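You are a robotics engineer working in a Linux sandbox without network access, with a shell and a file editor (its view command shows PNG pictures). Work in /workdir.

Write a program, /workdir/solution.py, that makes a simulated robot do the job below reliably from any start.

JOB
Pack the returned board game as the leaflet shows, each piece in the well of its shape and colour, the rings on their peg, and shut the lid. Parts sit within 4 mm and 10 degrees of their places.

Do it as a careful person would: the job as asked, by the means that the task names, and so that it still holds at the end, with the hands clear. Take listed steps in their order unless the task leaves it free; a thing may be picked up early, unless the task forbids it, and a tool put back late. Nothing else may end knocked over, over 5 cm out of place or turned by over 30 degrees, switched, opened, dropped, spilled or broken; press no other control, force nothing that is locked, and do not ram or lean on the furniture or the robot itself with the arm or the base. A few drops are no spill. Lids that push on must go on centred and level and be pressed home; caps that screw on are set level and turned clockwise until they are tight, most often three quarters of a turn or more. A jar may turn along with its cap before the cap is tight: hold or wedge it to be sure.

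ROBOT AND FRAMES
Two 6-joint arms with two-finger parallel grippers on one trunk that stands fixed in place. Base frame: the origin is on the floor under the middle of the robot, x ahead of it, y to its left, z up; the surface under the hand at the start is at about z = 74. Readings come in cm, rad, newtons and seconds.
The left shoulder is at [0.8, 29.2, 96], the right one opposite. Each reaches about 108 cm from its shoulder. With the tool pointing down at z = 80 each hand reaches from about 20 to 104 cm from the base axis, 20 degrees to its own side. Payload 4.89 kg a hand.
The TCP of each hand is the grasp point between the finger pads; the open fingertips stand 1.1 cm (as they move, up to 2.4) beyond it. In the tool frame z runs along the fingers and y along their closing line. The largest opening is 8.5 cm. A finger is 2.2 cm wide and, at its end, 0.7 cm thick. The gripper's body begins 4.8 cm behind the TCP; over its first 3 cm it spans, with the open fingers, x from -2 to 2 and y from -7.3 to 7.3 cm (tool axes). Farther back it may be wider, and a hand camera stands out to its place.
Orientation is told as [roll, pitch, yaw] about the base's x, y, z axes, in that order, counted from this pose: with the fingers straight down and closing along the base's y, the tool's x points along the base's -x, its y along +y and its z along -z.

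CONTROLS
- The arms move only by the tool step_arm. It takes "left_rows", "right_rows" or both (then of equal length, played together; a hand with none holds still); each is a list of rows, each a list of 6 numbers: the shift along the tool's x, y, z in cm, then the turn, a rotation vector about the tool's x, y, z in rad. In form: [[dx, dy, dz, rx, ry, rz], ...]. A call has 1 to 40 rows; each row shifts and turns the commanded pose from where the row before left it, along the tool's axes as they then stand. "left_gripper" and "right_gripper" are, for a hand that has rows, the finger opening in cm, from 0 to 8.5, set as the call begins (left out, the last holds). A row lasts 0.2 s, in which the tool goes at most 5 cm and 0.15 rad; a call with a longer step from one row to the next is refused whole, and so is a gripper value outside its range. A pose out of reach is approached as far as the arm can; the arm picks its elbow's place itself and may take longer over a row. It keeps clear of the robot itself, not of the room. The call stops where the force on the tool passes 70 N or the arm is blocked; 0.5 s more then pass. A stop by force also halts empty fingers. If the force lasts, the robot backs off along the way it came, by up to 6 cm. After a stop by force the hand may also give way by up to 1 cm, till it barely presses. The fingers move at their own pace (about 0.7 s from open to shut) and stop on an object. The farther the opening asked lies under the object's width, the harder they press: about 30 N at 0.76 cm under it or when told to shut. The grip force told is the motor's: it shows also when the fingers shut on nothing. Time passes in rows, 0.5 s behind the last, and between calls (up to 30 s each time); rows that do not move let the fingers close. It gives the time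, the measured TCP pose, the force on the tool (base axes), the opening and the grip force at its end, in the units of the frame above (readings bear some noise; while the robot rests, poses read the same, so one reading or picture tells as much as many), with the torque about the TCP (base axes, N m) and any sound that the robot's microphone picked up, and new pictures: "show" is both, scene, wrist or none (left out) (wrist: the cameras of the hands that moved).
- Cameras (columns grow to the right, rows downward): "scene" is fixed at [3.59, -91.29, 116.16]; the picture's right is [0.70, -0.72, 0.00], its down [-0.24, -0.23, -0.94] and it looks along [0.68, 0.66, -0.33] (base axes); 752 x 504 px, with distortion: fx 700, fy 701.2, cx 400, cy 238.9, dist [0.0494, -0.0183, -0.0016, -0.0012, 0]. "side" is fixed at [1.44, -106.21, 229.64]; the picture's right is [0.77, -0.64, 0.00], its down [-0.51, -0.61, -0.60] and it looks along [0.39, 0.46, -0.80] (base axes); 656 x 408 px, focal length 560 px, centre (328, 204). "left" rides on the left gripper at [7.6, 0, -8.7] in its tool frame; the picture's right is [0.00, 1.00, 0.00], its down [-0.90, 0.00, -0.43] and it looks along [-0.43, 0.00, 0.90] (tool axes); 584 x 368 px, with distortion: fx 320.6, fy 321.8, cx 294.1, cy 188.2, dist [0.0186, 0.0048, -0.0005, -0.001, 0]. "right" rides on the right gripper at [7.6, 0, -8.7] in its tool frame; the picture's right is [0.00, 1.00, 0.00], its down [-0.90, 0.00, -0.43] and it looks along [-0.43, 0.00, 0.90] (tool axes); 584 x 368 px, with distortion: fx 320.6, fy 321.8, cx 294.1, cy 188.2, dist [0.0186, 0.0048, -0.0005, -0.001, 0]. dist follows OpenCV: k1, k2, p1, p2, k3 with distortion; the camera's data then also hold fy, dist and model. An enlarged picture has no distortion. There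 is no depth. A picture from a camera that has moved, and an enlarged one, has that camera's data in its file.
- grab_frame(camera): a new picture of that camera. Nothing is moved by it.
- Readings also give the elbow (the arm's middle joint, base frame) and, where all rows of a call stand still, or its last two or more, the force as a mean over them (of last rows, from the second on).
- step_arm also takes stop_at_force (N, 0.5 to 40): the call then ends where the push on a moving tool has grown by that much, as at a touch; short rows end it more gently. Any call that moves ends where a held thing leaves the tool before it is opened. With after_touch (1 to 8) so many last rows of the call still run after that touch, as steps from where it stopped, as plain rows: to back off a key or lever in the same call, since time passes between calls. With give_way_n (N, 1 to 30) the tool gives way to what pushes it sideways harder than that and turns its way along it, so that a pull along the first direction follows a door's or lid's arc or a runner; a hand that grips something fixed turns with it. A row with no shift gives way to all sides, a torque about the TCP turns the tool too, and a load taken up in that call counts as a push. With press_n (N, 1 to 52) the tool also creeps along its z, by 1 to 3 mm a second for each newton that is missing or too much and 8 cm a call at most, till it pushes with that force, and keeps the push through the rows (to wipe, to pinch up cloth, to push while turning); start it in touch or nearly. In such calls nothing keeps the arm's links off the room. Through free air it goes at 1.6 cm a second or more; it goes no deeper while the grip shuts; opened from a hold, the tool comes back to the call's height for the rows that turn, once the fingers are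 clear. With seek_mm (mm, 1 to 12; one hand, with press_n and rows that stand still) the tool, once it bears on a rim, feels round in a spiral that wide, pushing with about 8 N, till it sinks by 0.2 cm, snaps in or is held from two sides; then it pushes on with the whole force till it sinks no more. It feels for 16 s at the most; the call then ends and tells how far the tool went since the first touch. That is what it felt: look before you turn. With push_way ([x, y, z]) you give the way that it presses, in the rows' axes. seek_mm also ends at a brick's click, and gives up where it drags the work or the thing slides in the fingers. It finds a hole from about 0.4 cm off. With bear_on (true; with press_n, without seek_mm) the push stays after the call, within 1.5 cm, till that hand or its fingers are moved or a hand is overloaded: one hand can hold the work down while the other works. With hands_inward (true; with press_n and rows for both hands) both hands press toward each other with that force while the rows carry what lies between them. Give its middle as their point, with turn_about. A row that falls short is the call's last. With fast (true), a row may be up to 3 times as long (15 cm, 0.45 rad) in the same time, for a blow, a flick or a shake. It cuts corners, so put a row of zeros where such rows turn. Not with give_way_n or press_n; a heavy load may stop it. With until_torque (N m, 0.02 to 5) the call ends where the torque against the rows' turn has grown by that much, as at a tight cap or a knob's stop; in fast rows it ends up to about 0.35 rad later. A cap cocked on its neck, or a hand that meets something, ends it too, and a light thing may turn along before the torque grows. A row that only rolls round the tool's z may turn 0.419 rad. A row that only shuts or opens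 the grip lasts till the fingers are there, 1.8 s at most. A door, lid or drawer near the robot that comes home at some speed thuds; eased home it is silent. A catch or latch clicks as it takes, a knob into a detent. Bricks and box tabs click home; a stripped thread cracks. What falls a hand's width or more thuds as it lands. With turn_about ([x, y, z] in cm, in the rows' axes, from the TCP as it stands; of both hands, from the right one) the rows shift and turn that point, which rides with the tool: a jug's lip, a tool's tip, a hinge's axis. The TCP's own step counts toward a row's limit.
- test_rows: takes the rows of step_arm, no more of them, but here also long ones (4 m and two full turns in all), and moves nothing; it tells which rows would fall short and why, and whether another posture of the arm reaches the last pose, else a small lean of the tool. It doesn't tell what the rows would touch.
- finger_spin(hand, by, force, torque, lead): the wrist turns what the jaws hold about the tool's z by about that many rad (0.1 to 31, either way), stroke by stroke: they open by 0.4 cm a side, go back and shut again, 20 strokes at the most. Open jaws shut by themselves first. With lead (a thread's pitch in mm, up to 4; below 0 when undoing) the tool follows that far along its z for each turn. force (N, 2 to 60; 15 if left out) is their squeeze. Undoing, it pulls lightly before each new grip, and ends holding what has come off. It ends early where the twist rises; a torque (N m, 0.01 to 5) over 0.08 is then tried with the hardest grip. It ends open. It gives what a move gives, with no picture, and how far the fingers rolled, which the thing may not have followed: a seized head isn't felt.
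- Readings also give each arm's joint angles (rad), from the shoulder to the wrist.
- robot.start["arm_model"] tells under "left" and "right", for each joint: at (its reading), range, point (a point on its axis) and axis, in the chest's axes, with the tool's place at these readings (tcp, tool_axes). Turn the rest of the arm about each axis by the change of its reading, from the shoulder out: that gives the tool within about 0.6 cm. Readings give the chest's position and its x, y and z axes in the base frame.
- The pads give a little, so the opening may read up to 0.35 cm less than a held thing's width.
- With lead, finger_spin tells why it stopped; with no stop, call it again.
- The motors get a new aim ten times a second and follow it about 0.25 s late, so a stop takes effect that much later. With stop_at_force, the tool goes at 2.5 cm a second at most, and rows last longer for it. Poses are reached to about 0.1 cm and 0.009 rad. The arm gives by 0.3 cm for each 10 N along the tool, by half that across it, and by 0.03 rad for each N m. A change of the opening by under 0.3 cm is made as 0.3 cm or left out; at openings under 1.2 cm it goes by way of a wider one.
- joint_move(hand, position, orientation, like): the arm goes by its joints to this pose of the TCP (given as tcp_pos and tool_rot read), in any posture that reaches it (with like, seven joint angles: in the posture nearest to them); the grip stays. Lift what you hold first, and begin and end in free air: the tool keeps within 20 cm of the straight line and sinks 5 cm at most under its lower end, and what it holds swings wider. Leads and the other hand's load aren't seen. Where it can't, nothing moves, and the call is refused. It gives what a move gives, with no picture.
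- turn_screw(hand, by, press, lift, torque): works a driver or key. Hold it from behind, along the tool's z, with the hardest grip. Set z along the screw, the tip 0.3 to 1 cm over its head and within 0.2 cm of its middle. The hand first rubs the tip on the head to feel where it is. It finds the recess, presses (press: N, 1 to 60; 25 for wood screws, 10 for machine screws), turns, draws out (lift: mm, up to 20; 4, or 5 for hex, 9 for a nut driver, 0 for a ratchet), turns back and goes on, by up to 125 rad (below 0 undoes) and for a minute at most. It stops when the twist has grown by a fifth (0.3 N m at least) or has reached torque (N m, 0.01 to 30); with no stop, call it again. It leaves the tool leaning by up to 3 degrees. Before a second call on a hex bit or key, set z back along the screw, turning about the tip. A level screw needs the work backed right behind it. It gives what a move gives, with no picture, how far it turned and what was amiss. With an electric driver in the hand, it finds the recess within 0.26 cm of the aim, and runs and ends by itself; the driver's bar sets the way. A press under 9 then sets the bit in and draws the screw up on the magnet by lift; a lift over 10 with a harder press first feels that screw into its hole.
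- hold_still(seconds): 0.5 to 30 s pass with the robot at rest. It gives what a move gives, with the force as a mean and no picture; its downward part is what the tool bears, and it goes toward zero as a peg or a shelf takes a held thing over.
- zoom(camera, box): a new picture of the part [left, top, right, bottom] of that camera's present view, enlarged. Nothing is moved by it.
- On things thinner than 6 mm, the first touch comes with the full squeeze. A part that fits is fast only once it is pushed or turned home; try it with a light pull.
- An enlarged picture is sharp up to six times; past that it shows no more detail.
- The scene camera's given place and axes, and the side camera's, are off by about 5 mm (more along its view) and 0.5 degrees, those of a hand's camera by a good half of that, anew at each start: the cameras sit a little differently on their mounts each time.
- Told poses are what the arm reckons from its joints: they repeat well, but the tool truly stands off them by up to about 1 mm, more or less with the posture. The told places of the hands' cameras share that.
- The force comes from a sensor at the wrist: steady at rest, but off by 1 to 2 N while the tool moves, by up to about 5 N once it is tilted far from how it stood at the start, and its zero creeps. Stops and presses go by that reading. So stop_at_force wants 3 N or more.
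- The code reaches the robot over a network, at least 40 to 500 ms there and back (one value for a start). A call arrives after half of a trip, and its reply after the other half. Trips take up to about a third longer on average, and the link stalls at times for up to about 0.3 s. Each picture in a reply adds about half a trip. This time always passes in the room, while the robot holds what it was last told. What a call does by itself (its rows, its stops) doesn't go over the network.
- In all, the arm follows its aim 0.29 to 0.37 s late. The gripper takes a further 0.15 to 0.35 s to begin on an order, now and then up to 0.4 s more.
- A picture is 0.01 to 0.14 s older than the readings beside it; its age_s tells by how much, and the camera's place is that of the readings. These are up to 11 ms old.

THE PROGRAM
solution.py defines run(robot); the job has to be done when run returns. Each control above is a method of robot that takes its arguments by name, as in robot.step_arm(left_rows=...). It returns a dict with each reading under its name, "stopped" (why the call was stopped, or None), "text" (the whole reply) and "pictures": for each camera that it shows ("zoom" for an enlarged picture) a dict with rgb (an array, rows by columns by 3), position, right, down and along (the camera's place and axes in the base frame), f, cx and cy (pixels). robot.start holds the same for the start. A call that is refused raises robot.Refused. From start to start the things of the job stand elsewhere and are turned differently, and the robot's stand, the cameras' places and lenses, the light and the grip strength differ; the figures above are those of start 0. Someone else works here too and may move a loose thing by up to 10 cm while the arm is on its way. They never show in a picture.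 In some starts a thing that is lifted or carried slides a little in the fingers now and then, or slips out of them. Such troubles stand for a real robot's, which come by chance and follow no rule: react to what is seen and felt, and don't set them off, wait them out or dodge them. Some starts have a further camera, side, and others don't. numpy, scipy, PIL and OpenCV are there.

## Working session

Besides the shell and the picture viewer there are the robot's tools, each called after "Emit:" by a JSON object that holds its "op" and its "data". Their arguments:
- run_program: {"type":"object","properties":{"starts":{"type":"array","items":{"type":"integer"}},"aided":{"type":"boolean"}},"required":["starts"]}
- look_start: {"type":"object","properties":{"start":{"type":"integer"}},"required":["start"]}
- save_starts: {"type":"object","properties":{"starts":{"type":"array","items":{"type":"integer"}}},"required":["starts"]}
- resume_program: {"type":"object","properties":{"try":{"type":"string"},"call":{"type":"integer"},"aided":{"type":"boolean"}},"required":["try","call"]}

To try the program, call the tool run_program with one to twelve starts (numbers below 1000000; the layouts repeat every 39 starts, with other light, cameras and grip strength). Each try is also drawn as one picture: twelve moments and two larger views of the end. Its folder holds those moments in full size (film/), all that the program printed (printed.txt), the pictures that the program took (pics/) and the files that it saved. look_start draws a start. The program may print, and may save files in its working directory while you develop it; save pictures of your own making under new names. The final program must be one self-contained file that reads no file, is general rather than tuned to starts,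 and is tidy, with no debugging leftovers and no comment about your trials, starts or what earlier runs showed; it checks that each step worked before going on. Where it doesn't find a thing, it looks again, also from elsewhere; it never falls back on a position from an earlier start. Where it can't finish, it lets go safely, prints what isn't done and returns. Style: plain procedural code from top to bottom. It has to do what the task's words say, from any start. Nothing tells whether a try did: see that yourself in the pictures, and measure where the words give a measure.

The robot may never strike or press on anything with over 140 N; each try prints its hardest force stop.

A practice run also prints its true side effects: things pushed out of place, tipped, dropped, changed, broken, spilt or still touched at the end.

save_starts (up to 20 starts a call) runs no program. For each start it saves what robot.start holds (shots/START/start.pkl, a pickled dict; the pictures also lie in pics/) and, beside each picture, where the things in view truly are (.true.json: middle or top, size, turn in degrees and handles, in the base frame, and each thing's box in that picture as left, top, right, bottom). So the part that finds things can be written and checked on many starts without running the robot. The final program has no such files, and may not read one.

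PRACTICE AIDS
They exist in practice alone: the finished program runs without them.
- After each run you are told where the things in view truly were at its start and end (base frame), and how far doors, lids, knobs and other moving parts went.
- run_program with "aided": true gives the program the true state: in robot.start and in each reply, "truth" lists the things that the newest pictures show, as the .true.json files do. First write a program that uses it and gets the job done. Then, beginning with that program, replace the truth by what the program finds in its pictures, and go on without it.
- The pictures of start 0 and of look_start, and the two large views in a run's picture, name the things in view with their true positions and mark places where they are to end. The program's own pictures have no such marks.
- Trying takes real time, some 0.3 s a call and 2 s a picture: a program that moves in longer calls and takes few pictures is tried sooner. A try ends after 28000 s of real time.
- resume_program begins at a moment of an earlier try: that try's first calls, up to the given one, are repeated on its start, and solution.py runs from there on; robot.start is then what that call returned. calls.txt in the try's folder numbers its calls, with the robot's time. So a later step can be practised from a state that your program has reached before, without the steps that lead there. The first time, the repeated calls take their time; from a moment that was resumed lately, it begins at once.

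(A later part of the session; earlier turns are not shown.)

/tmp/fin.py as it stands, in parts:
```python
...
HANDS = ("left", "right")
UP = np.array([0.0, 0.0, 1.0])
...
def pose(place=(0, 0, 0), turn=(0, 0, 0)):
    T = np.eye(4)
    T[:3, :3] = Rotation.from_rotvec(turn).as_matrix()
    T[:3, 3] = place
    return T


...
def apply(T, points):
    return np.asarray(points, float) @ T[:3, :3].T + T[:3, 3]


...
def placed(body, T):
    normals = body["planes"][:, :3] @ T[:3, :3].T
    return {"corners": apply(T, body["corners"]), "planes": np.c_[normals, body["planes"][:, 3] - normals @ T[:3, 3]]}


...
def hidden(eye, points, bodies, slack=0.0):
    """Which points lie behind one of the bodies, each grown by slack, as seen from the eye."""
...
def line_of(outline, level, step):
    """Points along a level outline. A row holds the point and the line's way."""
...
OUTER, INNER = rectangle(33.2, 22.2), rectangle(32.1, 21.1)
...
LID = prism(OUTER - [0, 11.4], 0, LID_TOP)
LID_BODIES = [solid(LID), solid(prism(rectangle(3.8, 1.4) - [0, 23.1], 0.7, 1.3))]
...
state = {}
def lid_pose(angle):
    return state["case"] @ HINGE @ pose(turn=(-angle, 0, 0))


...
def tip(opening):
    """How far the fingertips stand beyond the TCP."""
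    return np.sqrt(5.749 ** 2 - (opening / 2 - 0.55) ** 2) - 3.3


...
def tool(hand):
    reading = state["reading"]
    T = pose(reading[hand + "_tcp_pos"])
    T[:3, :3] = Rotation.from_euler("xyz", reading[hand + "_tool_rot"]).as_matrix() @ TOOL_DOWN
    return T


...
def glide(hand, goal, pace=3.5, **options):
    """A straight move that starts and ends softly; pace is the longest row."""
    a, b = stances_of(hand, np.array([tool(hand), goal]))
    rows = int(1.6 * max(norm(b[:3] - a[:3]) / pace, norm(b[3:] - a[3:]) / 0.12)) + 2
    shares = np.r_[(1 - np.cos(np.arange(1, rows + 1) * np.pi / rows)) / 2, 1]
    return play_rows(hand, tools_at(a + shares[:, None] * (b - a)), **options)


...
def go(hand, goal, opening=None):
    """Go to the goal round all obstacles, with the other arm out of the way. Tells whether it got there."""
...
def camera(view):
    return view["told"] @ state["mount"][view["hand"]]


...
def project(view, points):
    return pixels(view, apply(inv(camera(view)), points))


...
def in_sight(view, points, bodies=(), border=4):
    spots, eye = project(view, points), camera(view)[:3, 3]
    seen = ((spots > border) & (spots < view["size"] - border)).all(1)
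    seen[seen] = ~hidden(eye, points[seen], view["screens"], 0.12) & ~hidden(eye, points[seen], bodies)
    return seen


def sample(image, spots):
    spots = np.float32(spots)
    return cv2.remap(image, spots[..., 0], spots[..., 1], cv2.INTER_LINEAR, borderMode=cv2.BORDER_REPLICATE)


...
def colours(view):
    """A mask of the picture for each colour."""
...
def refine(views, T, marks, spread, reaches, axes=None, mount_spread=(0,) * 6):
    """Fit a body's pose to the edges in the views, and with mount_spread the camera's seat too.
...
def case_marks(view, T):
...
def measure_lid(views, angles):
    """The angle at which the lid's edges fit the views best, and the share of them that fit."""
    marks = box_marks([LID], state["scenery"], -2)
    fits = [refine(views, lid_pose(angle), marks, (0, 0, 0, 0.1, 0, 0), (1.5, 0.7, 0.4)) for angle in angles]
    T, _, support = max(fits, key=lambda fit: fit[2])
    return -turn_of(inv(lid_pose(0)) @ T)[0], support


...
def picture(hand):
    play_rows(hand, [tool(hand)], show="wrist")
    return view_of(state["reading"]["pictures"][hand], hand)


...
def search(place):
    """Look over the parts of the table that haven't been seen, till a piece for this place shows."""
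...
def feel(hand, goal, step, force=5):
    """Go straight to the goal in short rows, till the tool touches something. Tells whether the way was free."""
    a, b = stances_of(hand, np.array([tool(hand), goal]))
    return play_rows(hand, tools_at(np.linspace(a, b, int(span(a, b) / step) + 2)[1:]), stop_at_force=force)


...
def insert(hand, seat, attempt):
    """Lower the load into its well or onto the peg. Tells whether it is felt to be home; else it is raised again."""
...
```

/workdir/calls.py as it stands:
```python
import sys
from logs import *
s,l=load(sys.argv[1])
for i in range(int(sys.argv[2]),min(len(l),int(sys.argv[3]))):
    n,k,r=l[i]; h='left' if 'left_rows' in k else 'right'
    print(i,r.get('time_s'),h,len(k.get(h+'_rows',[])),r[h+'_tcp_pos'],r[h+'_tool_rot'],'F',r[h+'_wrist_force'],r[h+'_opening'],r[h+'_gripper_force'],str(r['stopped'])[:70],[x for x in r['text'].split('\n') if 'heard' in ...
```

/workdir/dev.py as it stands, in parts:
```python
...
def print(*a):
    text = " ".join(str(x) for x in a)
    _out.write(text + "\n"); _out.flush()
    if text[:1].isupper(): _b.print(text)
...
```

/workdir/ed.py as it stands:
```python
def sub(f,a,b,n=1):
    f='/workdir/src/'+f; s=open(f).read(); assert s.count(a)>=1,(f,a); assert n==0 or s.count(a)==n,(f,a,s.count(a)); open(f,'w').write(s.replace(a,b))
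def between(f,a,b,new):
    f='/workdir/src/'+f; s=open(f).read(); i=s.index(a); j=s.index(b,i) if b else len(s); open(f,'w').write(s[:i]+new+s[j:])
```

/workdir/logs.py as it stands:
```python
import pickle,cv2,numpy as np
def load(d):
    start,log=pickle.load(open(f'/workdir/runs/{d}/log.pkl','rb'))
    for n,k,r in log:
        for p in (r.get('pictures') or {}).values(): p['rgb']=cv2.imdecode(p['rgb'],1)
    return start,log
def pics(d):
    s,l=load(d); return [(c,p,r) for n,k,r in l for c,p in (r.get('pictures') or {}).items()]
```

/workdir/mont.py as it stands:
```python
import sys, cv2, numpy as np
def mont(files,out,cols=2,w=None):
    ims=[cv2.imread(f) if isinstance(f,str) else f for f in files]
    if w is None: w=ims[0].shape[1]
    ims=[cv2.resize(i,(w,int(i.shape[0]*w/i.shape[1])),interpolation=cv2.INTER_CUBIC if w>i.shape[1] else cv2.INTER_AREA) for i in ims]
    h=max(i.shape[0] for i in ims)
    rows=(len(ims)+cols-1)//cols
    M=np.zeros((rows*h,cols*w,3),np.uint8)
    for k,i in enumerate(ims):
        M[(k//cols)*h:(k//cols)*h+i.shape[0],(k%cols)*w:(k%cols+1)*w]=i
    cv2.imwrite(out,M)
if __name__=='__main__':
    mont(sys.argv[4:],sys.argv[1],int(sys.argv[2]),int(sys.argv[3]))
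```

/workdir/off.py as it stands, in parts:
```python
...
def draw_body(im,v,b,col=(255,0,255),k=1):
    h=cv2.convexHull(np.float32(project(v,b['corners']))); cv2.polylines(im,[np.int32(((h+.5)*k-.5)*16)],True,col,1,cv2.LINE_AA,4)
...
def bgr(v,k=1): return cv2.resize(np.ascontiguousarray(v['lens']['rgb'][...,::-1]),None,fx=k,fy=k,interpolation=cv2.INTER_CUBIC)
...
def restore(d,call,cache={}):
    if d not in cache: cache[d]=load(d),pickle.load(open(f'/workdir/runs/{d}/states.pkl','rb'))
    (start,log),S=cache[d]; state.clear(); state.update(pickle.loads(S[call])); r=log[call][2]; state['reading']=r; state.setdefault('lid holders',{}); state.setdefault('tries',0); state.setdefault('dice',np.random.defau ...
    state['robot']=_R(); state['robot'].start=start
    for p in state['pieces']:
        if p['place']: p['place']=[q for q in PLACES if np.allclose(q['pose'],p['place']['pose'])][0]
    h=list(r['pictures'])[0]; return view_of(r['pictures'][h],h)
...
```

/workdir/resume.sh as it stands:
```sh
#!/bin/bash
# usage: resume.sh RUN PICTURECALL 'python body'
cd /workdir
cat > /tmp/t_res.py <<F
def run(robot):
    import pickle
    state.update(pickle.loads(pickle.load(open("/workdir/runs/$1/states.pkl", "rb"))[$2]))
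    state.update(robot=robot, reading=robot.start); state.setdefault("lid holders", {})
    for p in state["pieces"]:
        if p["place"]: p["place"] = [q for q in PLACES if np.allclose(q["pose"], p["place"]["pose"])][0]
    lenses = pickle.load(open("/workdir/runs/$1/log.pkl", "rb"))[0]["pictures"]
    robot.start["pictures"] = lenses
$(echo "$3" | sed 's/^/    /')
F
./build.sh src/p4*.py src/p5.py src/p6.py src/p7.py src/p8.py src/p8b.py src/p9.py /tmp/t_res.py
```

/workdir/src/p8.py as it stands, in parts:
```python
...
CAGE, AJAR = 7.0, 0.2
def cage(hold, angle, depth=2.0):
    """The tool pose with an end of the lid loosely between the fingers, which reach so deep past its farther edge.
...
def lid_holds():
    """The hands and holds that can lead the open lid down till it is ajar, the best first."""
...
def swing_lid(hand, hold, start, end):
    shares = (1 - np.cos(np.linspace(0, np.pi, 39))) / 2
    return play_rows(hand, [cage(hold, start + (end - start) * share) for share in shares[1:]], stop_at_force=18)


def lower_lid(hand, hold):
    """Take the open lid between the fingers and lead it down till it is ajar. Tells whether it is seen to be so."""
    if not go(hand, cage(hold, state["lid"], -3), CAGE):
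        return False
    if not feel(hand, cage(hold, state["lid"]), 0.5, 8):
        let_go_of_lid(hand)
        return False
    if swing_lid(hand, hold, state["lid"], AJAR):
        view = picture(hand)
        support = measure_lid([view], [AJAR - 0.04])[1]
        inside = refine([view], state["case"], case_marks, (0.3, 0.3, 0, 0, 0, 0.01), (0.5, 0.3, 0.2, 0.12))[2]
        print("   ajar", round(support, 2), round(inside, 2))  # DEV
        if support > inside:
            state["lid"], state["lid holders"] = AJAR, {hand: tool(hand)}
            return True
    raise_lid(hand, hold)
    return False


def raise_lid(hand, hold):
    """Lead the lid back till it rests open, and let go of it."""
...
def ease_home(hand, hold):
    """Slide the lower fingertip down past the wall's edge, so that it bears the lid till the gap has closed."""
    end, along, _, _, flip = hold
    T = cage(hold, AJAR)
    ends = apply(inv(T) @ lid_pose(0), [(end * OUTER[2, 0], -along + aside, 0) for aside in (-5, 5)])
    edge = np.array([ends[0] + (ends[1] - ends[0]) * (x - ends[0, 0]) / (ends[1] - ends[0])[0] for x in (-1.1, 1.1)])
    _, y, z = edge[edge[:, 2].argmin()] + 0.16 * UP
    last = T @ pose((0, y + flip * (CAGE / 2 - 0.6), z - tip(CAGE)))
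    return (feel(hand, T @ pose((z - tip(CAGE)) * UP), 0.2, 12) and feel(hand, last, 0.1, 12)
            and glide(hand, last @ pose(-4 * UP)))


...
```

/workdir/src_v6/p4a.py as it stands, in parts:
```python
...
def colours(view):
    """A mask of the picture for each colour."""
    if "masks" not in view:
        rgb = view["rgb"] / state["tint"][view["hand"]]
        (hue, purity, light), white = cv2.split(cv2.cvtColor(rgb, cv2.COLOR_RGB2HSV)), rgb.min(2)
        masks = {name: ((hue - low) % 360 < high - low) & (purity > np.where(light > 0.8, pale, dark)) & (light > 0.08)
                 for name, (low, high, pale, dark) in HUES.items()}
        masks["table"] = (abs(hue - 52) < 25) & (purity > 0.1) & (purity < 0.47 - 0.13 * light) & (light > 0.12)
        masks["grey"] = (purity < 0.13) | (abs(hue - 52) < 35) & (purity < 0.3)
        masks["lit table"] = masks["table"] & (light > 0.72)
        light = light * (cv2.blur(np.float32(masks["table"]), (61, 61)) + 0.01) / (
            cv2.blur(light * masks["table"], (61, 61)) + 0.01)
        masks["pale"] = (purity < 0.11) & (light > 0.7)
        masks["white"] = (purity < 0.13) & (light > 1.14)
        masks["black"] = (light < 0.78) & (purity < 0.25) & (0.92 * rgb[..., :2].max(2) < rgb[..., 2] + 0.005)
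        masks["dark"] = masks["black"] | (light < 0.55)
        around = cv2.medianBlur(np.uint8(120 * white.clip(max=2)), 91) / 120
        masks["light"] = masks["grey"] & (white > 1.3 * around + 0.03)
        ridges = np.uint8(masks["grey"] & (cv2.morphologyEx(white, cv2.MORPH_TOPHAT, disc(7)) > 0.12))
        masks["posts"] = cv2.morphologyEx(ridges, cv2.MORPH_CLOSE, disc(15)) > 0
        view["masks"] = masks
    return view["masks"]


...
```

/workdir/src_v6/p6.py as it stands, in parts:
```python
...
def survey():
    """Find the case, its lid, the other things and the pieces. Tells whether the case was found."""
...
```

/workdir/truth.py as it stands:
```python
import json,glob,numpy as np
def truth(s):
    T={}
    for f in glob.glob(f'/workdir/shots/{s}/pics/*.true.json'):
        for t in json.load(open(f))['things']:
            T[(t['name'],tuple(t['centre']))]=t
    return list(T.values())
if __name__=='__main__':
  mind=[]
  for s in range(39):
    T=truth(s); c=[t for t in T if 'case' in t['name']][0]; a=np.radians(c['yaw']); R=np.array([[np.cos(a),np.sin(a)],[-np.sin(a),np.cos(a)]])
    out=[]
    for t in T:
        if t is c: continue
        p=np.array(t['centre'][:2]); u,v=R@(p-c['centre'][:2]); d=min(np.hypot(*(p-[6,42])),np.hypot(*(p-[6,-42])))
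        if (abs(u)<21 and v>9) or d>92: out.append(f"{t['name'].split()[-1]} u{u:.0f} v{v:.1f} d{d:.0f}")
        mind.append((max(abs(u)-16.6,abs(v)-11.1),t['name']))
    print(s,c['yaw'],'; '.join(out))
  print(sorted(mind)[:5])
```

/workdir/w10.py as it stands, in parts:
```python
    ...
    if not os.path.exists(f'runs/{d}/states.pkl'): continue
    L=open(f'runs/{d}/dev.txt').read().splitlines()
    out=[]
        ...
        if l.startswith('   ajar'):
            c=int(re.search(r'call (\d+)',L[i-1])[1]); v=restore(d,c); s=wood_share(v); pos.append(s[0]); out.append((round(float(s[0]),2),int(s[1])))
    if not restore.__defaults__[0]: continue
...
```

```bash
cd /workdir; for s in 61 63 64 67 70; do echo $s $(awk '/picture at call/{c=$4} /^   lid /{print c; exit}' runs/025_start$s/dev.txt); done
cat > /tmp/body.txt <<'EOF'
holds = lid_holds()
print("Holds", len(holds))
for hand, hold in holds[::max(1, len(holds) // 8)]:
    if go(hand, cage(hold, AJAR, -3), CAGE) and glide(hand, cage(hold, AJAR)):
        picture(hand)
        print("   open", hand, hold)
        glide(hand, cage(hold, AJAR, -3))
EOF
./resume.sh 025_start60 463 "$(cat /tmp/body.txt)"
```

```text
61 472,
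63 516,
64 408,
67 479,
70 408,
```

Emit:
{"op": "resume_program", "data": {"try": "025_start60", "call": 464}}

```text
start 60: the program ran to its end; ended at 1351 s after 32 calls; force stops 0; side effects: none; picture: runs/027_start60/film.png
truly, at the start (base frame, cm): wooden game case middle [78.1, -5.5, 76.2], turned -89.0 degrees; purple card pack middle [63.3, 35.9, 76.1], turned -8.0 degrees; teal card pack middle [70.7, -30.0, 76.1], turned 64.0 degrees; white die middle [82.8, 23.4, 74.9], turned -99.0 degrees; white die middle [95.8, 43.0, 74.9], turned 166.0 degrees; red boat middle [62.2, 14.6, 75.3], turned 128.0 degrees; blue boat middle [83.5, -40.1, 75.3], turned -23.0 degrees; green boat middle [84.8, 31.0, 75.3], turned -168.0 degrees; yellow boat middle [99.8, -19.6, 75.3], turned 108.0 degrees; island tile middle [63.8, 30.4, 74.9], turned -104.0 degrees; island tile middle [59.1, -26.8, 74.9], turned -81.0 degrees; island tile middle [92.6, 35.0, 74.9], turned -8.0 degrees; life ring middle [75.3, 21.1, 74.5], turned 28.0 degrees; life ring middle [62.1, 22.9, 74.5], turned -142.0 degrees; life ring middle [63.1, -39.9, 74.5], turned -132.0 degrees; sand timer middle [70.2, -42.0, 76.2], turned -27.0 degrees
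truly, at the end (base frame, cm): wooden game case middle [78.1, -5.5, 76.2], turned -89.0 degrees; purple card pack middle [70.8, 5.3, 76.7], turned -89.0 degrees; teal card pack middle [70.9, -3.3, 76.7], turned 91.0 degrees; white die middle [71.1, -17.1, 75.5], turned -89.0 degrees; white die middle [71.1, -11.4, 75.5], turned -180.0 degrees; red boat middle [75.8, 6.0, 75.9], turned -90.0 degrees; blue boat middle [75.9, -1.7, 75.9], turned -89.0 degrees; green boat middle [75.9, -9.4, 75.9], turned -89.0 degrees; yellow boat middle [76.1, -17.1, 75.9], turned -89.0 degrees; island tile middle [80.8, 6.3, 75.5], turned -89.0 degrees; island tile middle [81.0, -6.9, 75.5], turned -90.0 degrees; island tile middle [80.8, -0.3, 75.5], turned -29.0 degrees; life ring middle [82.3, -17.1, 77.1], turned 30.0 degrees; life ring middle [82.2, -17.1, 76.1], turned -141.0 degrees; life ring middle [82.3, -17.1, 75.1], turned -132.0 degrees; sand timer middle [81.0, -12.0, 76.8], turned -28.0 degrees
Holds 6
Took 85 s real, 32 calls
```

```bash
cd /workdir && cat > /tmp/t_neg.py <<'EOF'
def run(robot):
    state.update(robot=robot, reading=robot.start, pieces=[], scenery=[], tint={}, lid=np.radians(115), tries=0,
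                 mount={hand: np.eye(4) for hand in HANDS}, load=dict.fromkeys(HANDS), dice=np.random.default_rng(0))
    state.update({"lid holders": {}, "last seen": {}, "case lost": False})
    survey()
    holds = lid_holds()
    print("Holds", len(holds))
    for hand, hold in holds[::max(1, len(holds) // 7)]:
        if go(hand, cage(hold, AJAR, -3), CAGE) and glide(hand, cage(hold, AJAR)):
            picture(hand)
            print("   open", hand, hold)
            glide(hand, cage(hold, AJAR, -3))
EOF
./build.sh src/p4*.py src/p5.py src/p6.py src/p7.py src/p8.py src/p8b.py src/p9.py /tmp/t_neg.py
```

```text
(no output)
```

Emit:
{"op": "run_program", "data": {"starts": [41,44,63,67,70]}}

```text
start 41: the program ran to its end; ended at 279 s after 87 calls; force stops 0; side effects: none; picture: runs/028_start41/film.png
truly, at the start (base frame, cm): wooden game case middle [72.3, -0.1, 76.2], turned 180.0 degrees; purple card pack middle [60.6, 19.2, 76.1], turned 80.0 degrees; teal card pack middle [75.6, -30.8, 76.1], turned 11.0 degrees; white die middle [77.6, 33.9, 74.9], turned 79.0 degrees; white die middle [80.6, 17.5, 74.9], turned -104.0 degrees; red boat middle [62.9, 42.8, 75.3], turned 162.0 degrees; blue boat middle [97.4, -3.7, 75.3], turned 141.0 degrees; green boat middle [88.9, 18.3, 75.3], turned 98.0 degrees; yellow boat middle [73.3, -41.9, 75.3], turned 172.0 degrees; island tile middle [74.3, 19.3, 74.9], turned 72.0 degrees; island tile middle [78.8, -51.0, 74.9], turned 144.0 degrees; island tile middle [71.8, 37.6, 74.9], turned 166.0 degrees; life ring middle [88.5, 37.3, 74.5], turned -26.0 degrees; life ring middle [60.1, 32.2, 74.5], turned -56.0 degrees; life ring middle [56.3, -37.6, 74.5], turned 62.0 degrees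; sand timer middle [71.5, -17.5, 76.2], turned 67.0 degrees
truly, at the end (base frame, cm): wooden game case middle [72.3, -0.1, 76.2], turned 180.0 degrees; purple card pack middle [60.6, 19.2, 76.1], turned 80.0 degrees; teal card pack middle [75.6, -30.8, 76.1], turned 11.0 degrees; white die middle [77.6, 33.9, 74.9], turned 79.0 degrees; white die middle [80.6, 17.5, 74.9], turned -104.0 degrees; red boat middle [62.9, 42.8, 75.3], turned 162.0 degrees; blue boat middle [97.4, -3.7, 75.3], turned 141.0 degrees; green boat middle [88.9, 18.3, 75.3], turned 98.0 degrees; yellow boat middle [73.3, -41.9, 75.3], turned 172.0 degrees; island tile middle [74.3, 19.3, 74.9], turned 72.0 degrees; island tile middle [78.8, -51.0, 74.9], turned 144.0 degrees; island tile middle [71.8, 37.6, 74.9], turned 166.0 degrees; life ring middle [88.5, 37.3, 74.5], turned -26.0 degrees; life ring middle [60.1, 32.2, 74.5], turned -56.0 degrees; life ring middle [56.3, -37.6, 74.5], turned 62.0 degrees; sand timer middle [71.5, -17.5, 76.2], turned 67.0 degrees
Holds 10
Took 221 s real, 87 calls

start 44: the program ran to its end; ended at 297 s after 87 calls; force stops 0; side effects: none; picture: runs/028_start44/film.png
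truly, at the start (base frame, cm): wooden game case middle [73.9, -5.6, 76.2], turned -84.0 degrees; purple card pack middle [66.2, 45.0, 76.1], turned 155.0 degrees; teal card pack middle [58.3, -37.2, 76.1], turned 124.0 degrees; white die middle [73.8, 26.5, 74.9], turned 62.0 degrees; white die middle [87.9, 39.2, 74.9], turned -145.0 degrees; red boat middle [66.2, 15.6, 75.3], turned -24.0 degrees; blue boat middle [66.6, -35.8, 75.3], turned -162.0 degrees; green boat middle [59.0, 22.8, 75.3], turned 153.0 degrees; yellow boat middle [90.4, -32.0, 75.3], turned -130.0 degrees; island tile middle [79.8, 33.7, 74.9], turned -64.0 degrees; island tile middle [56.1, -4.3, 74.9], turned 80.0 degrees; island tile middle [63.1, 31.4, 74.9], turned 114.0 degrees; life ring middle [57.0, 9.0, 74.5], turned 152.0 degrees; life ring middle [83.0, 16.8, 74.5], turned 157.0 degrees; life ring middle [71.9, -41.3, 74.5], turned 16.0 degrees; sand timer middle [81.5, -34.9, 76.2], turned -18.0 degrees
truly, at the end (base frame, cm): wooden game case middle [73.9, -5.6, 76.2], turned -84.0 degrees; purple card pack middle [66.2, 45.0, 76.1], turned 155.0 degrees; teal card pack middle [58.3, -37.2, 76.1], turned 124.0 degrees; white die middle [73.8, 26.5, 74.9], turned 62.0 degrees; white die middle [87.9, 39.2, 74.9], turned -145.0 degrees; red boat middle [66.2, 15.6, 75.3], turned -24.0 degrees; blue boat middle [66.6, -35.8, 75.3], turned -162.0 degrees; green boat middle [59.0, 22.8, 75.3], turned 153.0 degrees; yellow boat middle [90.4, -32.0, 75.3], turned -130.0 degrees; island tile middle [79.8, 33.7, 74.9], turned -64.0 degrees; island tile middle [56.1, -4.3, 74.9], turned 80.0 degrees; island tile middle [63.1, 31.4, 74.9], turned 114.0 degrees; life ring middle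 [57.0, 9.0, 74.5], turned 152.0 degrees; life ring middle [83.0, 16.8, 74.5], turned 157.0 degrees; life ring middle [71.9, -41.3, 74.5], turned 16.0 degrees; sand timer middle [81.5, -34.9, 76.2], turned -18.0 degrees
Holds 10
Took 234 s real, 87 calls

start 63: the program ran to its end; ended at 248 s after 83 calls; force stops 0; side effects: none; picture: runs/028_start63/film.png
truly, at the start (base frame, cm): wooden game case middle [73.0, 0.4, 76.2], turned -92.0 degrees; purple card pack middle [55.3, 42.4, 76.1], turned -61.0 degrees; teal card pack middle [54.2, -16.4, 76.1], turned 103.0 degrees; white die middle [92.7, 15.8, 74.9], turned -160.0 degrees; white die middle [80.7, 40.5, 74.9], turned -179.0 degrees; red boat middle [60.1, 23.4, 75.3], turned 83.0 degrees; blue boat middle [96.1, -12.2, 75.3], turned 32.0 degrees; green boat middle [75.8, 35.3, 75.3], turned 125.0 degrees; yellow boat middle [68.8, -42.4, 75.3], turned -146.0 degrees; island tile middle [67.6, 24.5, 74.9], turned 48.0 degrees; island tile middle [61.5, -25.3, 74.9], turned -147.0 degrees; island tile middle [66.3, 40.7, 74.9], turned -101.0 degrees; life ring middle [74.9, 28.6, 74.5], turned 109.0 degrees; life ring middle [70.9, 54.0, 74.5], turned 33.0 degrees; life ring middle [81.4, -29.1, 74.5], turned 49.0 degrees; sand timer middle [74.4, -30.9, 76.2], turned 11.0 degrees
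truly, at the end (base frame, cm): wooden game case middle [73.0, 0.4, 76.2], turned -92.0 degrees; purple card pack middle [55.3, 42.4, 76.1], turned -61.0 degrees; teal card pack middle [54.2, -16.4, 76.1], turned 103.0 degrees; white die middle [92.7, 15.8, 74.9], turned -160.0 degrees; white die middle [80.7, 40.5, 74.9], turned -179.0 degrees; red boat middle [60.1, 23.4, 75.3], turned 83.0 degrees; blue boat middle [96.1, -12.2, 75.3], turned 32.0 degrees; green boat middle [75.8, 35.3, 75.3], turned 125.0 degrees; yellow boat middle [68.8, -42.4, 75.3], turned -146.0 degrees; island tile middle [67.6, 24.5, 74.9], turned 48.0 degrees; island tile middle [61.5, -25.3, 74.9], turned -147.0 degrees; island tile middle [66.3, 40.7, 74.9], turned -101.0 degrees; life ring middle [74.9, 28.6, 74.5], turned 109.0 degrees; life ring middle [70.9, 54.0, 74.5], turned 33.0 degrees; life ring middle [81.4, -29.1, 74.5], turned 49.0 degrees; sand timer middle [74.4, -30.9, 76.2], turned 11.0 degrees
Holds 12
Took 199 s real, 83 calls

start 67: the program ran to its end; ended at 291 s after 85 calls; force stops 0; side effects: none; picture: runs/028_start67/film.png
truly, at the start (base frame, cm): wooden game case middle [73.9, 2.2, 76.2], turned -91.0 degrees; purple card pack middle [85.8, 36.0, 76.1], turned 166.0 degrees; teal card pack middle [58.1, -35.5, 76.1], turned 25.0 degrees; white die middle [62.5, 50.3, 74.9], turned 145.0 degrees; white die middle [75.0, 49.3, 74.9], turned -74.0 degrees; red boat middle [56.4, 35.7, 75.3], turned -114.0 degrees; blue boat middle [93.4, -35.4, 75.3], turned -59.0 degrees; green boat middle [57.0, 46.0, 75.3], turned -112.0 degrees; yellow boat middle [83.8, -49.6, 75.3], turned -114.0 degrees; island tile middle [75.2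, 41.5, 74.9], turned -162.0 degrees; island tile middle [57.3, -5.0, 74.9], turned 148.0 degrees; island tile middle [71.8, 26.8, 74.9], turned -97.0 degrees; life ring middle [86.0, 49.6, 74.5], turned 21.0 degrees; life ring middle [79.7, 30.2, 74.5], turned 51.0 degrees; life ring middle [101.1, -18.1, 74.5], turned -89.0 degrees; sand timer middle [70.6, -31.3, 76.2], turned 129.0 degrees
truly, at the end (base frame, cm): wooden game case middle [73.9, 2.2, 76.2], turned -91.0 degrees; purple card pack middle [85.8, 36.0, 76.1], turned 166.0 degrees; teal card pack middle [58.1, -35.5, 76.1], turned 25.0 degrees; white die middle [62.5, 50.3, 74.9], turned 145.0 degrees; white die middle [75.0, 49.3, 74.9], turned -74.0 degrees; red boat middle [56.4, 35.7, 75.3], turned -114.0 degrees; blue boat middle [93.4, -35.4, 75.3], turned -59.0 degrees; green boat middle [57.0, 46.0, 75.3], turned -112.0 degrees; yellow boat middle [83.8, -49.6, 75.3], turned -114.0 degrees; island tile middle [75.2, 41.5, 74.9], turned -162.0 degrees; island tile middle [57.3, -5.0, 74.9], turned 148.0 degrees; island tile middle [71.8, 26.8, 74.9], turned -97.0 degrees; life ring middle [86.0, 49.6, 74.5], turned 21.0 degrees; life ring middle [79.7, 30.2, 74.5], turned 51.0 degrees; life ring middle [101.1, -18.1, 74.5], turned -89.0 degrees; sand timer middle [70.6, -31.3, 76.2], turned 129.0 degrees
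Holds 12
Took 229 s real, 85 calls

start 70: the program ran to its end; ended at 289 s after 80 calls; force stops 0; side effects: none; picture: runs/028_start70/film.png
truly, at the start (base frame, cm): wooden game case middle [74.1, -8.4, 76.2], turned -94.0 degrees; purple card pack middle [58.6, 43.8, 76.1], turned 173.0 degrees; teal card pack middle [62.8, -34.5, 76.1], turned 36.0 degrees; white die middle [56.7, 2.0, 74.9], turned 138.0 degrees; white die middle [70.6, 35.3, 74.9], turned 115.0 degrees; red boat middle [74.3, 28.8, 75.3], turned -98.0 degrees; blue boat middle [94.3, -40.0, 75.3], turned -66.0 degrees; green boat middle [84.2, 28.9, 75.3], turned 8.0 degrees; yellow boat middle [83.1, -30.8, 75.3], turned -80.0 degrees; island tile middle [63.3, 27.6, 74.9], turned -161.0 degrees; island tile middle [75.2, -48.3, 74.9], turned -122.0 degrees; island tile middle [57.9, 9.2, 74.9], turned -98.0 degrees; life ring middle [69.5, 14.9, 74.5], turned 104.0 degrees; life ring middle [84.8, 14.5, 74.5], turned 113.0 degrees; life ring middle [87.5, -58.4, 74.5], turned -51.0 degrees; sand timer middle [75.5, -34.4, 76.2], turned -28.0 degrees
truly, at the end (base frame, cm): wooden game case middle [74.1, -8.4, 76.2], turned -94.0 degrees; purple card pack middle [58.6, 43.8, 76.1], turned 173.0 degrees; teal card pack middle [62.8, -34.5, 76.1], turned 36.0 degrees; white die middle [56.7, 2.0, 74.9], turned 138.0 degrees; white die middle [70.6, 35.3, 74.9], turned 115.0 degrees; red boat middle [74.3, 28.8, 75.3], turned -98.0 degrees; blue boat middle [94.3, -40.0, 75.3], turned -66.0 degrees; green boat middle [84.2, 28.9, 75.3], turned 8.0 degrees; yellow boat middle [83.1, -30.8, 75.3], turned -80.0 degrees; island tile middle [63.3, 27.6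, 74.9], turned -161.0 degrees; island tile middle [75.2, -48.3, 74.9], turned -122.0 degrees; island tile middle [57.9, 9.2, 74.9], turned -98.0 degrees; life ring middle [69.5, 14.9, 74.5], turned 104.0 degrees; life ring middle [84.8, 14.5, 74.5], turned 113.0 degrees; life ring middle [87.5, -58.4, 74.5], turned -51.0 degrees; sand timer middle [75.5, -34.4, 76.2], turned -28.0 degrees
Holds 10
Took 226 s real, 80 calls
```

```bash
cd /workdir && export OMP_NUM_THREADS=1 && cat > w11.py <<'EOF'
exec(open('off.py').read())
import re,os
def measures(view):
    T = lid_pose(AJAR - 0.04); lid=[placed(LID_BODIES[0], T)]; eye=camera(view)[:3,3]
    rows = np.vstack([line_of(OUTER - [0, 11.4], level, 1) for level in (0.8, 1.7, 2.6)])
    points = apply(T, rows[:, :3])
    seen = in_sight(view, points) & ~hidden(eye, points, lid, -0.05)
    m=colours(view); px=project(view, points[seen])[None]
    wood=sample(np.float32(m["orange"]|m["yellow"]), px).mean()
    rgb=view['rgb']/state['tint'][view['hand']]
    c=sample(rgb,px)[0]
    warm=((c[:,0]>1.25*c[:,2]+0.01)&(c[:,0]>1.12*c[:,1])).mean()
    support = measure_lid([view], [AJAR - 0.04])[1]
    inside = refine([view], state["case"], case_marks, (0.3, 0.3, 0, 0, 0, 0.01), (0.5, 0.3, 0.2, 0.12))[2]
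    def covered(view,C):
        r=case_marks(view,C); return r[hidden(eye,apply(C,r[:,:3]),lid,-0.3)]
    inb = refine([view], state["case"], covered, (0.3, 0.3, 0, 0, 0, 0.01), (0.5, 0.3, 0.2, 0.12))[2]
    return wood,warm,support,inside,inb,len(covered(view,state['case']))
res={'pos':[],'neg':[]}; ims=[]
for d in sorted(os.listdir('runs')):
    if d[:3] not in ('024','025','027','028'): continue
    L=open(f'runs/{d}/dev.txt').read().splitlines()
    for i,l in enumerate(L):
        if l.startswith(('   ajar','   open')):
            c=int(re.search(r'call (\d+)',L[i-1])[1]); v=restore(d,c); k='pos' if 'ajar' in l else 'neg'
            res[k].append(measures(v))
            if k=='neg' and len(ims)<12 and i%3==0:
                im=bgr(v,1); draw_body(im,v,placed(LID_BODIES[0],lid_pose(AJAR-0.04))); cv2.putText(im,str(np.round(res[k][-1],2)),(5,25),0,0.6,(0,0,255),2); ims.append(im)
    restore.__defaults__[0].clear()
mont(ims,'v/a.png',4,390)
pickle.dump(res,open('/tmp/ajar.pkl','wb'))
for k in res:
    a=np.array(res[k]); print(k,len(a),'wood warm support inside insideB n'); print(np.percentile(a,[0,5,25,50,75,95,100],axis=0))
    print('support-inside',np.sort(a[:,2]-a[:,3])[[0,1,2,3,-4,-3,-2,-1]],'support-insideB',np.sort(a[:,2]-a[:,4])[[0,1,2,3,-4,-3,-2,-1]])
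EOF
python3 w11.py
```

```text
pos 39 wood warm support inside insideB n
[[  0.34   0.98   0.17   0.05   0.    39.  ]
 [  0.57   1.     0.24   0.06   0.05  41.  ]
 [  0.7    1.     0.49   0.11   0.07  50.  ]
 [  0.87   1.     0.63   0.18   0.11  97.  ]
 [  1.     1.     0.76   0.27   0.14 130.5 ]
 [  1.     1.     0.86   0.48   0.21 239.2 ]
 [  1.     1.     1.     0.5    0.28 272.  ]]
support-inside [-0.08 -0.06  0.05  0.05  0.66  0.74  0.81  0.92] support-insideB [0.03 0.07 0.09 0.13 0.76 0.8  0.82 0.94]
neg 54 wood warm support inside insideB n
[[  0.03   0.09   0.06   0.46   0.63  45.  ]
 [  0.06   0.11   0.08   0.58   0.67  65.  ]
 [  0.1    0.16   0.11   0.72   0.72 248.25]
 [  0.14   0.18   0.15   0.74   0.74 303.5 ]
 [  0.17   0.21   0.2    0.78   0.78 342.5 ]
 [  0.27   0.29   0.3    0.81   0.85 363.35]
 [  0.3    0.36   0.33   0.85   0.86 391.  ]]
support-inside [-0.78 -0.74 -0.71 -0.69 -0.45 -0.4  -0.35 -0.28] support-insideB [-0.78 -0.76 -0.74 -0.72 -0.48 -0.47 -0.47 -0.39]
```

```bash
cd /workdir && export OMP_NUM_THREADS=1 && cat > /tmp/e.py <<'EOF'
import sys; sys.path.insert(0,'/workdir')
from ed import *
sub('p4a.py','''        masks["lit table"] =''','''        masks["wood"] = rgb[..., 0] > np.maximum(1.12 * rgb[..., 1], 1.25 * rgb[..., 2] + 0.01)
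        masks["lit table"] =''')
sub('p8.py','''def lower_lid(hand, hold):''','''def seen_ajar(view):
    """Whether the view shows wood where the sides of the lid stand when it is ajar."""
    T = lid_pose(AJAR - 0.04)
    sides = apply(T, np.vstack([line_of(LID[:4, :2], level, 1)[:, :3] for level in (0.8, 1.7, 2.6)]))
    sides = sides[in_sight(view, sides) & ~hidden(camera(view)[:3, 3], sides, [placed(LID_BODIES[0], T)], -0.05)]
    print("   ajar", len(sides), sample(np.float32(colours(view)["wood"]), project(view, sides)[None]).mean())  # DEV
    return len(sides) > 0 and sample(np.float32(colours(view)["wood"]), project(view, sides)[None]).mean() > 0.7


def lower_lid(hand, hold):''')
between('p8.py','''    if swing_lid(hand, hold, state["lid"], AJAR):''','''    raise_lid(hand, hold)
    return False


def raise_lid''','''    if swing_lid(hand, hold, state["lid"], AJAR) and seen_ajar(picture(hand)):
        state["lid"], state["lid holders"] = AJAR, {hand: tool(hand)}
        return True
''')
EOF
cat ed.py; python3 /tmp/e.py; sed -n 38,70p src/p8.py
```

```text
def sub(f,a,b,n=1):
    f='/workdir/src/'+f; s=open(f).read(); assert s.count(a)>=1,(f,a); assert n==0 or s.count(a)==n,(f,a,s.count(a)); open(f,'w').write(s.replace(a,b))
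def between(f,a,b,new):
    f='/workdir/src/'+f; s=open(f).read(); i=s.index(a); j=s.index(b,i) if b else len(s); open(f,'w').write(s[:i]+new+s[j:])


def swing_lid(hand, hold, start, end):
    shares = (1 - np.cos(np.linspace(0, np.pi, 39))) / 2
    return play_rows(hand, [cage(hold, start + (end - start) * share) for share in shares[1:]], stop_at_force=18)


def seen_ajar(view):
    """Whether the view shows wood where the sides of the lid stand when it is ajar."""
    T = lid_pose(AJAR - 0.04)
    sides = apply(T, np.vstack([line_of(LID[:4, :2], level, 1)[:, :3] for level in (0.8, 1.7, 2.6)]))
    sides = sides[in_sight(view, sides) & ~hidden(camera(view)[:3, 3], sides, [placed(LID_BODIES[0], T)], -0.05)]
    print("   ajar", len(sides), sample(np.float32(colours(view)["wood"]), project(view, sides)[None]).mean())  # DEV
    return len(sides) > 0 and sample(np.float32(colours(view)["wood"]), project(view, sides)[None]).mean() > 0.7


def lower_lid(hand, hold):
    """Take the open lid between the fingers and lead it down till it is ajar. Tells whether it is seen to be so."""
    if not go(hand, cage(hold, state["lid"], -3), CAGE):
        return False
    if not feel(hand, cage(hold, state["lid"]), 0.5, 8):
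        let_go_of_lid(hand)
        return False
    if swing_lid(hand, hold, state["lid"], AJAR) and seen_ajar(picture(hand)):
        state["lid"], state["lid holders"] = AJAR, {hand: tool(hand)}
        return True
    raise_lid(hand, hold)
    return False


def raise_lid(hand, hold):
    """Lead the lid back till it rests open, and let go of it."""
    now = min(np.arange(AJAR, state["open"], 0.01), key=lambda angle: apart(cage(hold, angle), tool(hand))[0])
```

```bash
cd /workdir && for s in 60 62 64 65 66 68 70; do c=$(awk '/picture at call/{c=$4} /^   ajar/{k=c} END{print k+0}' runs/025_start$s/dev.txt); echo "== $s $(grep -E '^   lid ' runs/025_start$s/dev.txt | tail -1) $(tail -4 runs/025_start$s/dev.txt | grep -E 'thud|gap' | tr '\n' ' ')"; python3 calls.py 025_start$s $c $((c+4)); done; grep -n "def feel" -A12 src/p7.py
```

```text
== 60    lid left [-1.   16.    0.96  0.35  1.  ]   <call 481: ['heard: thud']>    gap 0.14736939860696907 
479 1330.3 left 1 [73.45, 9.14, 81.9] [0.96, 0.024, -2.803] F [-0.4, 2.1, -3.7] 7.08 0.9 None []
480 1332.0 left 3 [73.35, 9.47, 82.17] [0.962, 0.025, -2.801] F [-1.0, 1.1, -4.2] 7.08 0.9 None []
481 1338.6 left 28 [72.88, 11.01, 79.92] [0.96, 0.023, -2.801] F [-0.4, 0.7, -1.6] 7.03 0.0 None ['heard: thud']
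482 1340.3 left 4 [71.57, 14.09, 82.29] [0.965, 0.035, -2.793] F [-0.8, 0.5, -2.3] 7.03 0.1 None []
== 62    lid left [-1.   19.5   0.96  0.35 -1.  ]   <call 445: ['heard: thud']>    gap 0.12736939860697305 
443 1285.7 left 1 [71.99, 13.56, 82.67] [-0.962, -0.033, 0.4] F [-1.9, 0.9, -1.7] 7.03 0.7 None []
444 1287.3 left 2 [72.03, 13.51, 82.64] [-0.958, -0.024, 0.391] F [-0.5, 2.2, -2.6] 7.03 1.8 None []
445 1295.0 left 34 [71.33, 15.24, 79.9] [-0.958, -0.024, 0.393] F [-1.0, 0.0, -0.2] 7.0 0.0 None ['heard: thud']
446 1296.8 left 4 [69.97, 18.29, 82.17] [-0.958, -0.023, 0.401] F [-1.3, 0.1, -0.2] 7.0 0.2 None []
== 64    lid left [-1.   19.5   0.96  0.   -1.  ]    gap 0.1673693986069651 
413 1051.8 left 1 [61.89, 20.45, 82.77] [-0.953, 0.138, 0.064] F [-0.2, 0.1, -1.2] 7.06 0.3 None []
414 1053.4 left 3 [61.9, 20.24, 82.47] [-0.951, 0.138, 0.065] F [-0.4, 3.5, -1.7] 7.14 2.6 None []
415 1060.3 left 30 [61.45, 21.87, 80.08] [-0.958, 0.131, 0.07] F [-0.5, 2.7, 2.3] 7.1 0.8 None []
416 1061.9 left 4 [61.57, 25.05, 82.28] [-0.953, 0.131, 0.072] F [0.2, -0.1, -0.3] 7.06 0.1 None []
== 65    lid left [-1.   16.    0.96  0.35  1.  ]   <call 449: ['heard: thud']>    gap 0.21736939860697646 
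447 1074.0 left 1 [78.06, 2.38, 81.96] [0.958, 0.021, -2.663] F [-1.9, -1.6, -1.0] 7.09 0.8 None []
448 1075.4 left 3 [77.71, 2.63, 82.24] [0.969, 0.024, -2.663] F [-1.0, -1.9, -1.5] 7.09 0.9 None []
449 1081.8 left 29 [76.97, 4.14, 79.92] [0.957, 0.031, -2.664] F [-1.1, -2.0, 0.9] 7.06 0.0 None ['heard: thud']
450 1083.2 left 4 [75.61, 6.99, 82.27] [0.958, 0.032, -2.663] F [-1.5, -2.5, 0.9] 7.06 0.2 None []
== 66    lid right [ 1.   16.    0.96 -0.35 -1.  ]   <call 570: ['heard: thud']>    gap 0.13736939860697817 
568 1530.3 right 1 [78.95, -13.43, 81.94] [-0.964, 0.028, 2.77] F [-2.0, -1.0, -3.9] 7.09 0.6 None []
569 1531.5 right 2 [78.84, -13.67, 82.12] [-0.956, 0.026, 2.77] F [-1.8, -1.0, -4.8] 7.09 1.1 None []
570 1537.6 right 27 [78.28, -15.11, 80.02] [-0.963, 0.028, 2.77] F [-2.3, -0.5, -1.9] 7.05 0.1 None ['heard: thud']
571 1539.2 right 4 [77.09, -18.2, 82.22] [-0.963, 0.028, 2.761] F [-2.3, -0.1, -2.6] 7.05 0.1 None []
== 68    lid right [ 1.   19.5   0.96 -0.35 -1.  ]   <call 513: ['heard: thud']>    gap 0.14736939860696907 
511 1357.6 right 1 [64.62, -6.98, 82.79] [-0.963, 0.018, 2.585] F [-2.1, -1.5, -1.3] 7.05 0.9 None []
512 1358.8 right 2 [64.62, -7.12, 82.62] [-0.953, 0.031, 2.587] F [-1.7, -2.0, -2.2] 7.05 0.6 None []
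513 1366.3 right 33 [63.74, -8.75, 80.05] [-0.96, 0.027, 2.592] F [-1.2, -1.4, -0.2] 7.05 0.2 None ['heard: thud']
514 1367.9 right 4 [61.95, -11.51, 82.18] [-0.962, 0.026, 2.592] F [-1.4, -1.1, -0.1] 7.05 0.0 None []
== 70    lid right [ 1.   19.5   0.96  0.    1.  ]   <call 415: ['heard: thud']>    gap 0.14736939860696907 
413 1070.3 right 1 [65.63, -22.76, 82.86] [0.951, 0.143, -0.162] F [-0.4, -1.2, 2.0] 7.05 0.1 None []
414 1072.1 right 4 [65.66, -22.37, 82.37] [0.956, 0.138, -0.16] F [-0.4, -4.2, 2.0] 7.12 1.7 None []
415 1078.7 right 29 [65.08, -23.89, 80.1] [0.953, 0.131, -0.16] F [-0.9, -0.4, 3.4] 7.05 0.0 None ['heard: thud']
416 1080.4 right 4 [64.83, -27.22, 82.28] [0.953, 0.129, -0.169] F [-0.3, -0.4, 2.9] 7.05 0.1 None []
7:def feel(hand, goal, step, force=5):
8-    """Go straight to the goal in short rows, till the tool touches something. Tells whether the way was free."""
9-    a, b = stances_of(hand, np.array([tool(hand), goal]))
10-    return play_rows(hand, tools_at(np.linspace(a, b, int(span(a, b) / step) + 2)[1:]), stop_at_force=force)
11-
12-
13-def release(hand, opening):
14-    """Open the fingers, and rise to the height for carrying."""
15-    piece, state["load"][hand] = state["load"][hand], None
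16-    del piece["grasp"]
17-    set_fingers(hand, opening)
18-    glide(hand, shifted(tool(hand), UP * max(0, CARRY - foot(piece, piece["pose"]))), 2)
19-
```

```bash
cd /workdir && sed -i 's/+ 0.16 \* UP/+ 0.32 * UP/' src/p8.py && ./resume.sh 025_start60 463 'print("Shut", shut_lid())'
```

```text
(no output)
```

Emit:
{"op": "resume_program", "data": {"try": "025_start60", "call": 464}}

```text
start 60: the program ran to its end; ended at 1299 s after 12 calls; force stops 0; side effects: none; picture: runs/029_start60/film.png
truly, at the start (base frame, cm): wooden game case middle [78.1, -5.5, 76.2], turned -89.0 degrees; purple card pack middle [63.3, 35.9, 76.1], turned -8.0 degrees; teal card pack middle [70.7, -30.0, 76.1], turned 64.0 degrees; white die middle [82.8, 23.4, 74.9], turned -99.0 degrees; white die middle [95.8, 43.0, 74.9], turned 166.0 degrees; red boat middle [62.2, 14.6, 75.3], turned 128.0 degrees; blue boat middle [83.5, -40.1, 75.3], turned -23.0 degrees; green boat middle [84.8, 31.0, 75.3], turned -168.0 degrees; yellow boat middle [99.8, -19.6, 75.3], turned 108.0 degrees; island tile middle [63.8, 30.4, 74.9], turned -104.0 degrees; island tile middle [59.1, -26.8, 74.9], turned -81.0 degrees; island tile middle [92.6, 35.0, 74.9], turned -8.0 degrees; life ring middle [75.3, 21.1, 74.5], turned 28.0 degrees; life ring middle [62.1, 22.9, 74.5], turned -142.0 degrees; life ring middle [63.1, -39.9, 74.5], turned -132.0 degrees; sand timer middle [70.2, -42.0, 76.2], turned -27.0 degrees
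truly, at the end (base frame, cm): wooden game case middle [78.1, -5.5, 76.2], turned -89.0 degrees; purple card pack middle [70.8, 5.3, 76.7], turned -89.0 degrees; teal card pack middle [70.9, -3.3, 76.7], turned 91.0 degrees; white die middle [71.1, -17.1, 75.5], turned -89.0 degrees; white die middle [71.1, -11.4, 75.5], turned -180.0 degrees; red boat middle [75.8, 6.0, 75.9], turned -90.0 degrees; blue boat middle [75.9, -1.7, 75.9], turned -89.0 degrees; green boat middle [75.9, -9.4, 75.9], turned -89.0 degrees; yellow boat middle [76.1, -17.1, 75.9], turned -89.0 degrees; sand timer middle [81.0, -12.0, 76.8], turned -28.0 degrees; game case lid middle [78.0, -5.5, 79.5], turned to -0.0 degrees (shut 0.0, open 115.0)
truly, parts that move: game case lid turns from 0 (shut) to 115 (open) degrees: -0 at the start, -0 to -0 on the way, -0 at the end
Shut True
Took 91 s real, 12 calls
```

```bash
cd /workdir && d=$(ls runs | tail -1); cat runs/$d/dev.txt; python3 calls.py $d 0 14
```

```text
   lid left [-1.   19.5   0.96  0.35 -1.  ]
  [picture at call 4, t 1273.9]
   ajar 93 0.9892473
  <call 7: ['heard: thud']>
   gap 0.13736939860697817
Shut True
Took 91 s real, 12 calls
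0 1245.5 right 39 [40.02, -51.98, 105.98] [-0.007, -0.003, -0.403] F [1.1, 0.1, -0.1] 8.52 0.0 None []
1 1253.3 left 34 [97.65, 14.32, 94.97] [0.541, 0.838, 2.614] F [-1.0, 1.0, -1.9] 7.03 0.2 None []
2 1256.4 left 11 [99.03, 9.16, 94.48] [0.539, 0.836, 2.615] F [-0.8, 0.8, -2.4] 7.03 0.0 None []
3 1272.7 left 38 [69.9, 8.78, 82.83] [-0.956, -0.019, 0.347] F [-1.1, 1.5, -2.7] 7.08 1.1 None []
4 1273.9 left 1 [69.91, 8.79, 82.82] [-0.958, -0.019, 0.349] F [-1.2, 1.1, -2.9] 7.08 0.5 None []
5 1275.4 left 2 [70.0, 8.69, 82.55] [-0.96, -0.03, 0.34] F [-1.9, 1.6, -4.1] 7.12 1.3 None []
6 1282.9 left 33 [69.44, 10.43, 79.97] [-0.965, -0.025, 0.347] F [0.3, -0.6, -0.4] 7.15 0.1 None []
7 1284.7 left 4 [68.26, 13.59, 82.04] [-0.964, -0.025, 0.347] F [-0.7, 0.7, -2.2] 7.03 0.2 None ['heard: thud']
8 1287.3 left 8 [67.27, 8.61, 86.51] [-0.562, 0.087, 0.272] F [-0.6, -0.2, -1.0] 0.0 21.8 None []
9 1290.4 left 11 [70.12, -5.91, 87.64] [-0.007, 0.0, 0.0] F [0.0, -0.1, 0.7] 0.0 21.3 None []
10 1296.9 left 29 [70.13, -5.9, 82.76] [0.0, 0.005, 0.0] F [-0.2, -0.8, 2.0] 0.0 16.6 stopped in row 28 (left hand): the force on the tool changed by as muc []
11 1299.1 left 6 [70.11, -5.89, 90.7] [0.005, -0.004, 0.0] F [-0.2, -0.9, 0.3] 0.0 21.7 None []
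```

```bash
cd /workdir && cat > /tmp/body.txt <<'EOF'
hand, hold = lid_holds()[0]
lower_lid(hand, hold)
end, along, _, _, flip = hold
T = cage(hold, AJAR)
ends = apply(inv(T) @ lid_pose(0), [(end * OUTER[2, 0], -along + aside, 0) for aside in (-5, 5)])
edge = np.array([ends[0] + (ends[1] - ends[0]) * (x - ends[0, 0]) / (ends[1] - ends[0])[0] for x in (-1.1, 1.1)])
_, y, z = edge[edge[:, 2].argmin()] + 0.3 * UP
print("Edge", edge.round(2).tolist())
feel(hand, T @ pose((z - tip(CAGE)) * UP), 0.2, 12)
for rest in (1.2, 0.8, 0.5, 0.2, 0, -0.2, -0.4, -0.6, -0.9):
    feel(hand, T @ pose((0, y + flip * (CAGE / 2 + rest), z - tip(CAGE))), 0.1, 12)
    picture(hand)
    print("   rest", rest)
last = tool(hand)
for back in (0.15, 0.3, 0.6):
    feel(hand, last @ pose(-back * UP), 0.05, 12)
    picture(hand)
    print("   back", back)
glide(hand, last @ pose(-4 * UP))
EOF
./resume.sh 025_start60 463 "$(cat /tmp/body.txt)"
```

```text
(no output)
```

Emit:
{"op": "resume_program", "data": {"try": "025_start60", "call": 464}}

```text
start 60: the program ran to its end; ended at 1316 s after 31 calls; force stops 0; side effects: none; picture: runs/030_start60/film.png
truly, at the start (base frame, cm): wooden game case middle [78.1, -5.5, 76.2], turned -89.0 degrees; purple card pack middle [63.3, 35.9, 76.1], turned -8.0 degrees; teal card pack middle [70.7, -30.0, 76.1], turned 64.0 degrees; white die middle [82.8, 23.4, 74.9], turned -99.0 degrees; white die middle [95.8, 43.0, 74.9], turned 166.0 degrees; red boat middle [62.2, 14.6, 75.3], turned 128.0 degrees; blue boat middle [83.5, -40.1, 75.3], turned -23.0 degrees; green boat middle [84.8, 31.0, 75.3], turned -168.0 degrees; yellow boat middle [99.8, -19.6, 75.3], turned 108.0 degrees; island tile middle [63.8,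 30.4, 74.9], turned -104.0 degrees; island tile middle [59.1, -26.8, 74.9], turned -81.0 degrees; island tile middle [92.6, 35.0, 74.9], turned -8.0 degrees; life ring middle [75.3, 21.1, 74.5], turned 28.0 degrees; life ring middle [62.1, 22.9, 74.5], turned -142.0 degrees; life ring middle [63.1, -39.9, 74.5], turned -132.0 degrees; sand timer middle [70.2, -42.0, 76.2], turned -27.0 degrees
truly, at the end (base frame, cm): wooden game case middle [78.1, -5.5, 76.2], turned -89.0 degrees; purple card pack middle [70.8, 5.3, 76.7], turned -89.0 degrees; teal card pack middle [70.9, -3.3, 76.7], turned 91.0 degrees; white die middle [71.1, -17.1, 75.5], turned -89.0 degrees; white die middle [71.1, -11.4, 75.5], turned -180.0 degrees; red boat middle [75.8, 6.0, 75.9], turned -90.0 degrees; blue boat middle [75.9, -1.7, 75.9], turned -89.0 degrees; green boat middle [75.9, -9.5, 75.9], turned -89.0 degrees; yellow boat middle [76.1, -17.1, 75.9], turned -89.0 degrees; sand timer middle [81.0, -12.0, 76.8], turned -28.0 degrees; game case lid middle [78.0, -5.5, 79.5], turned to -0.0 degrees (shut 0.0, open 115.0); leaflet middle [112.0, 27.0, 87.3], turned -95.0 degrees
truly, parts that move: game case lid turns from 0 (shut) to 115 (open) degrees: -0 at the start, -0 to -0 on the way, -0 at the end
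Edge [[-1.1, 5.85, 2.14], [1.1, 6.24, 1.49]]
Took 140 s real, 31 calls
```

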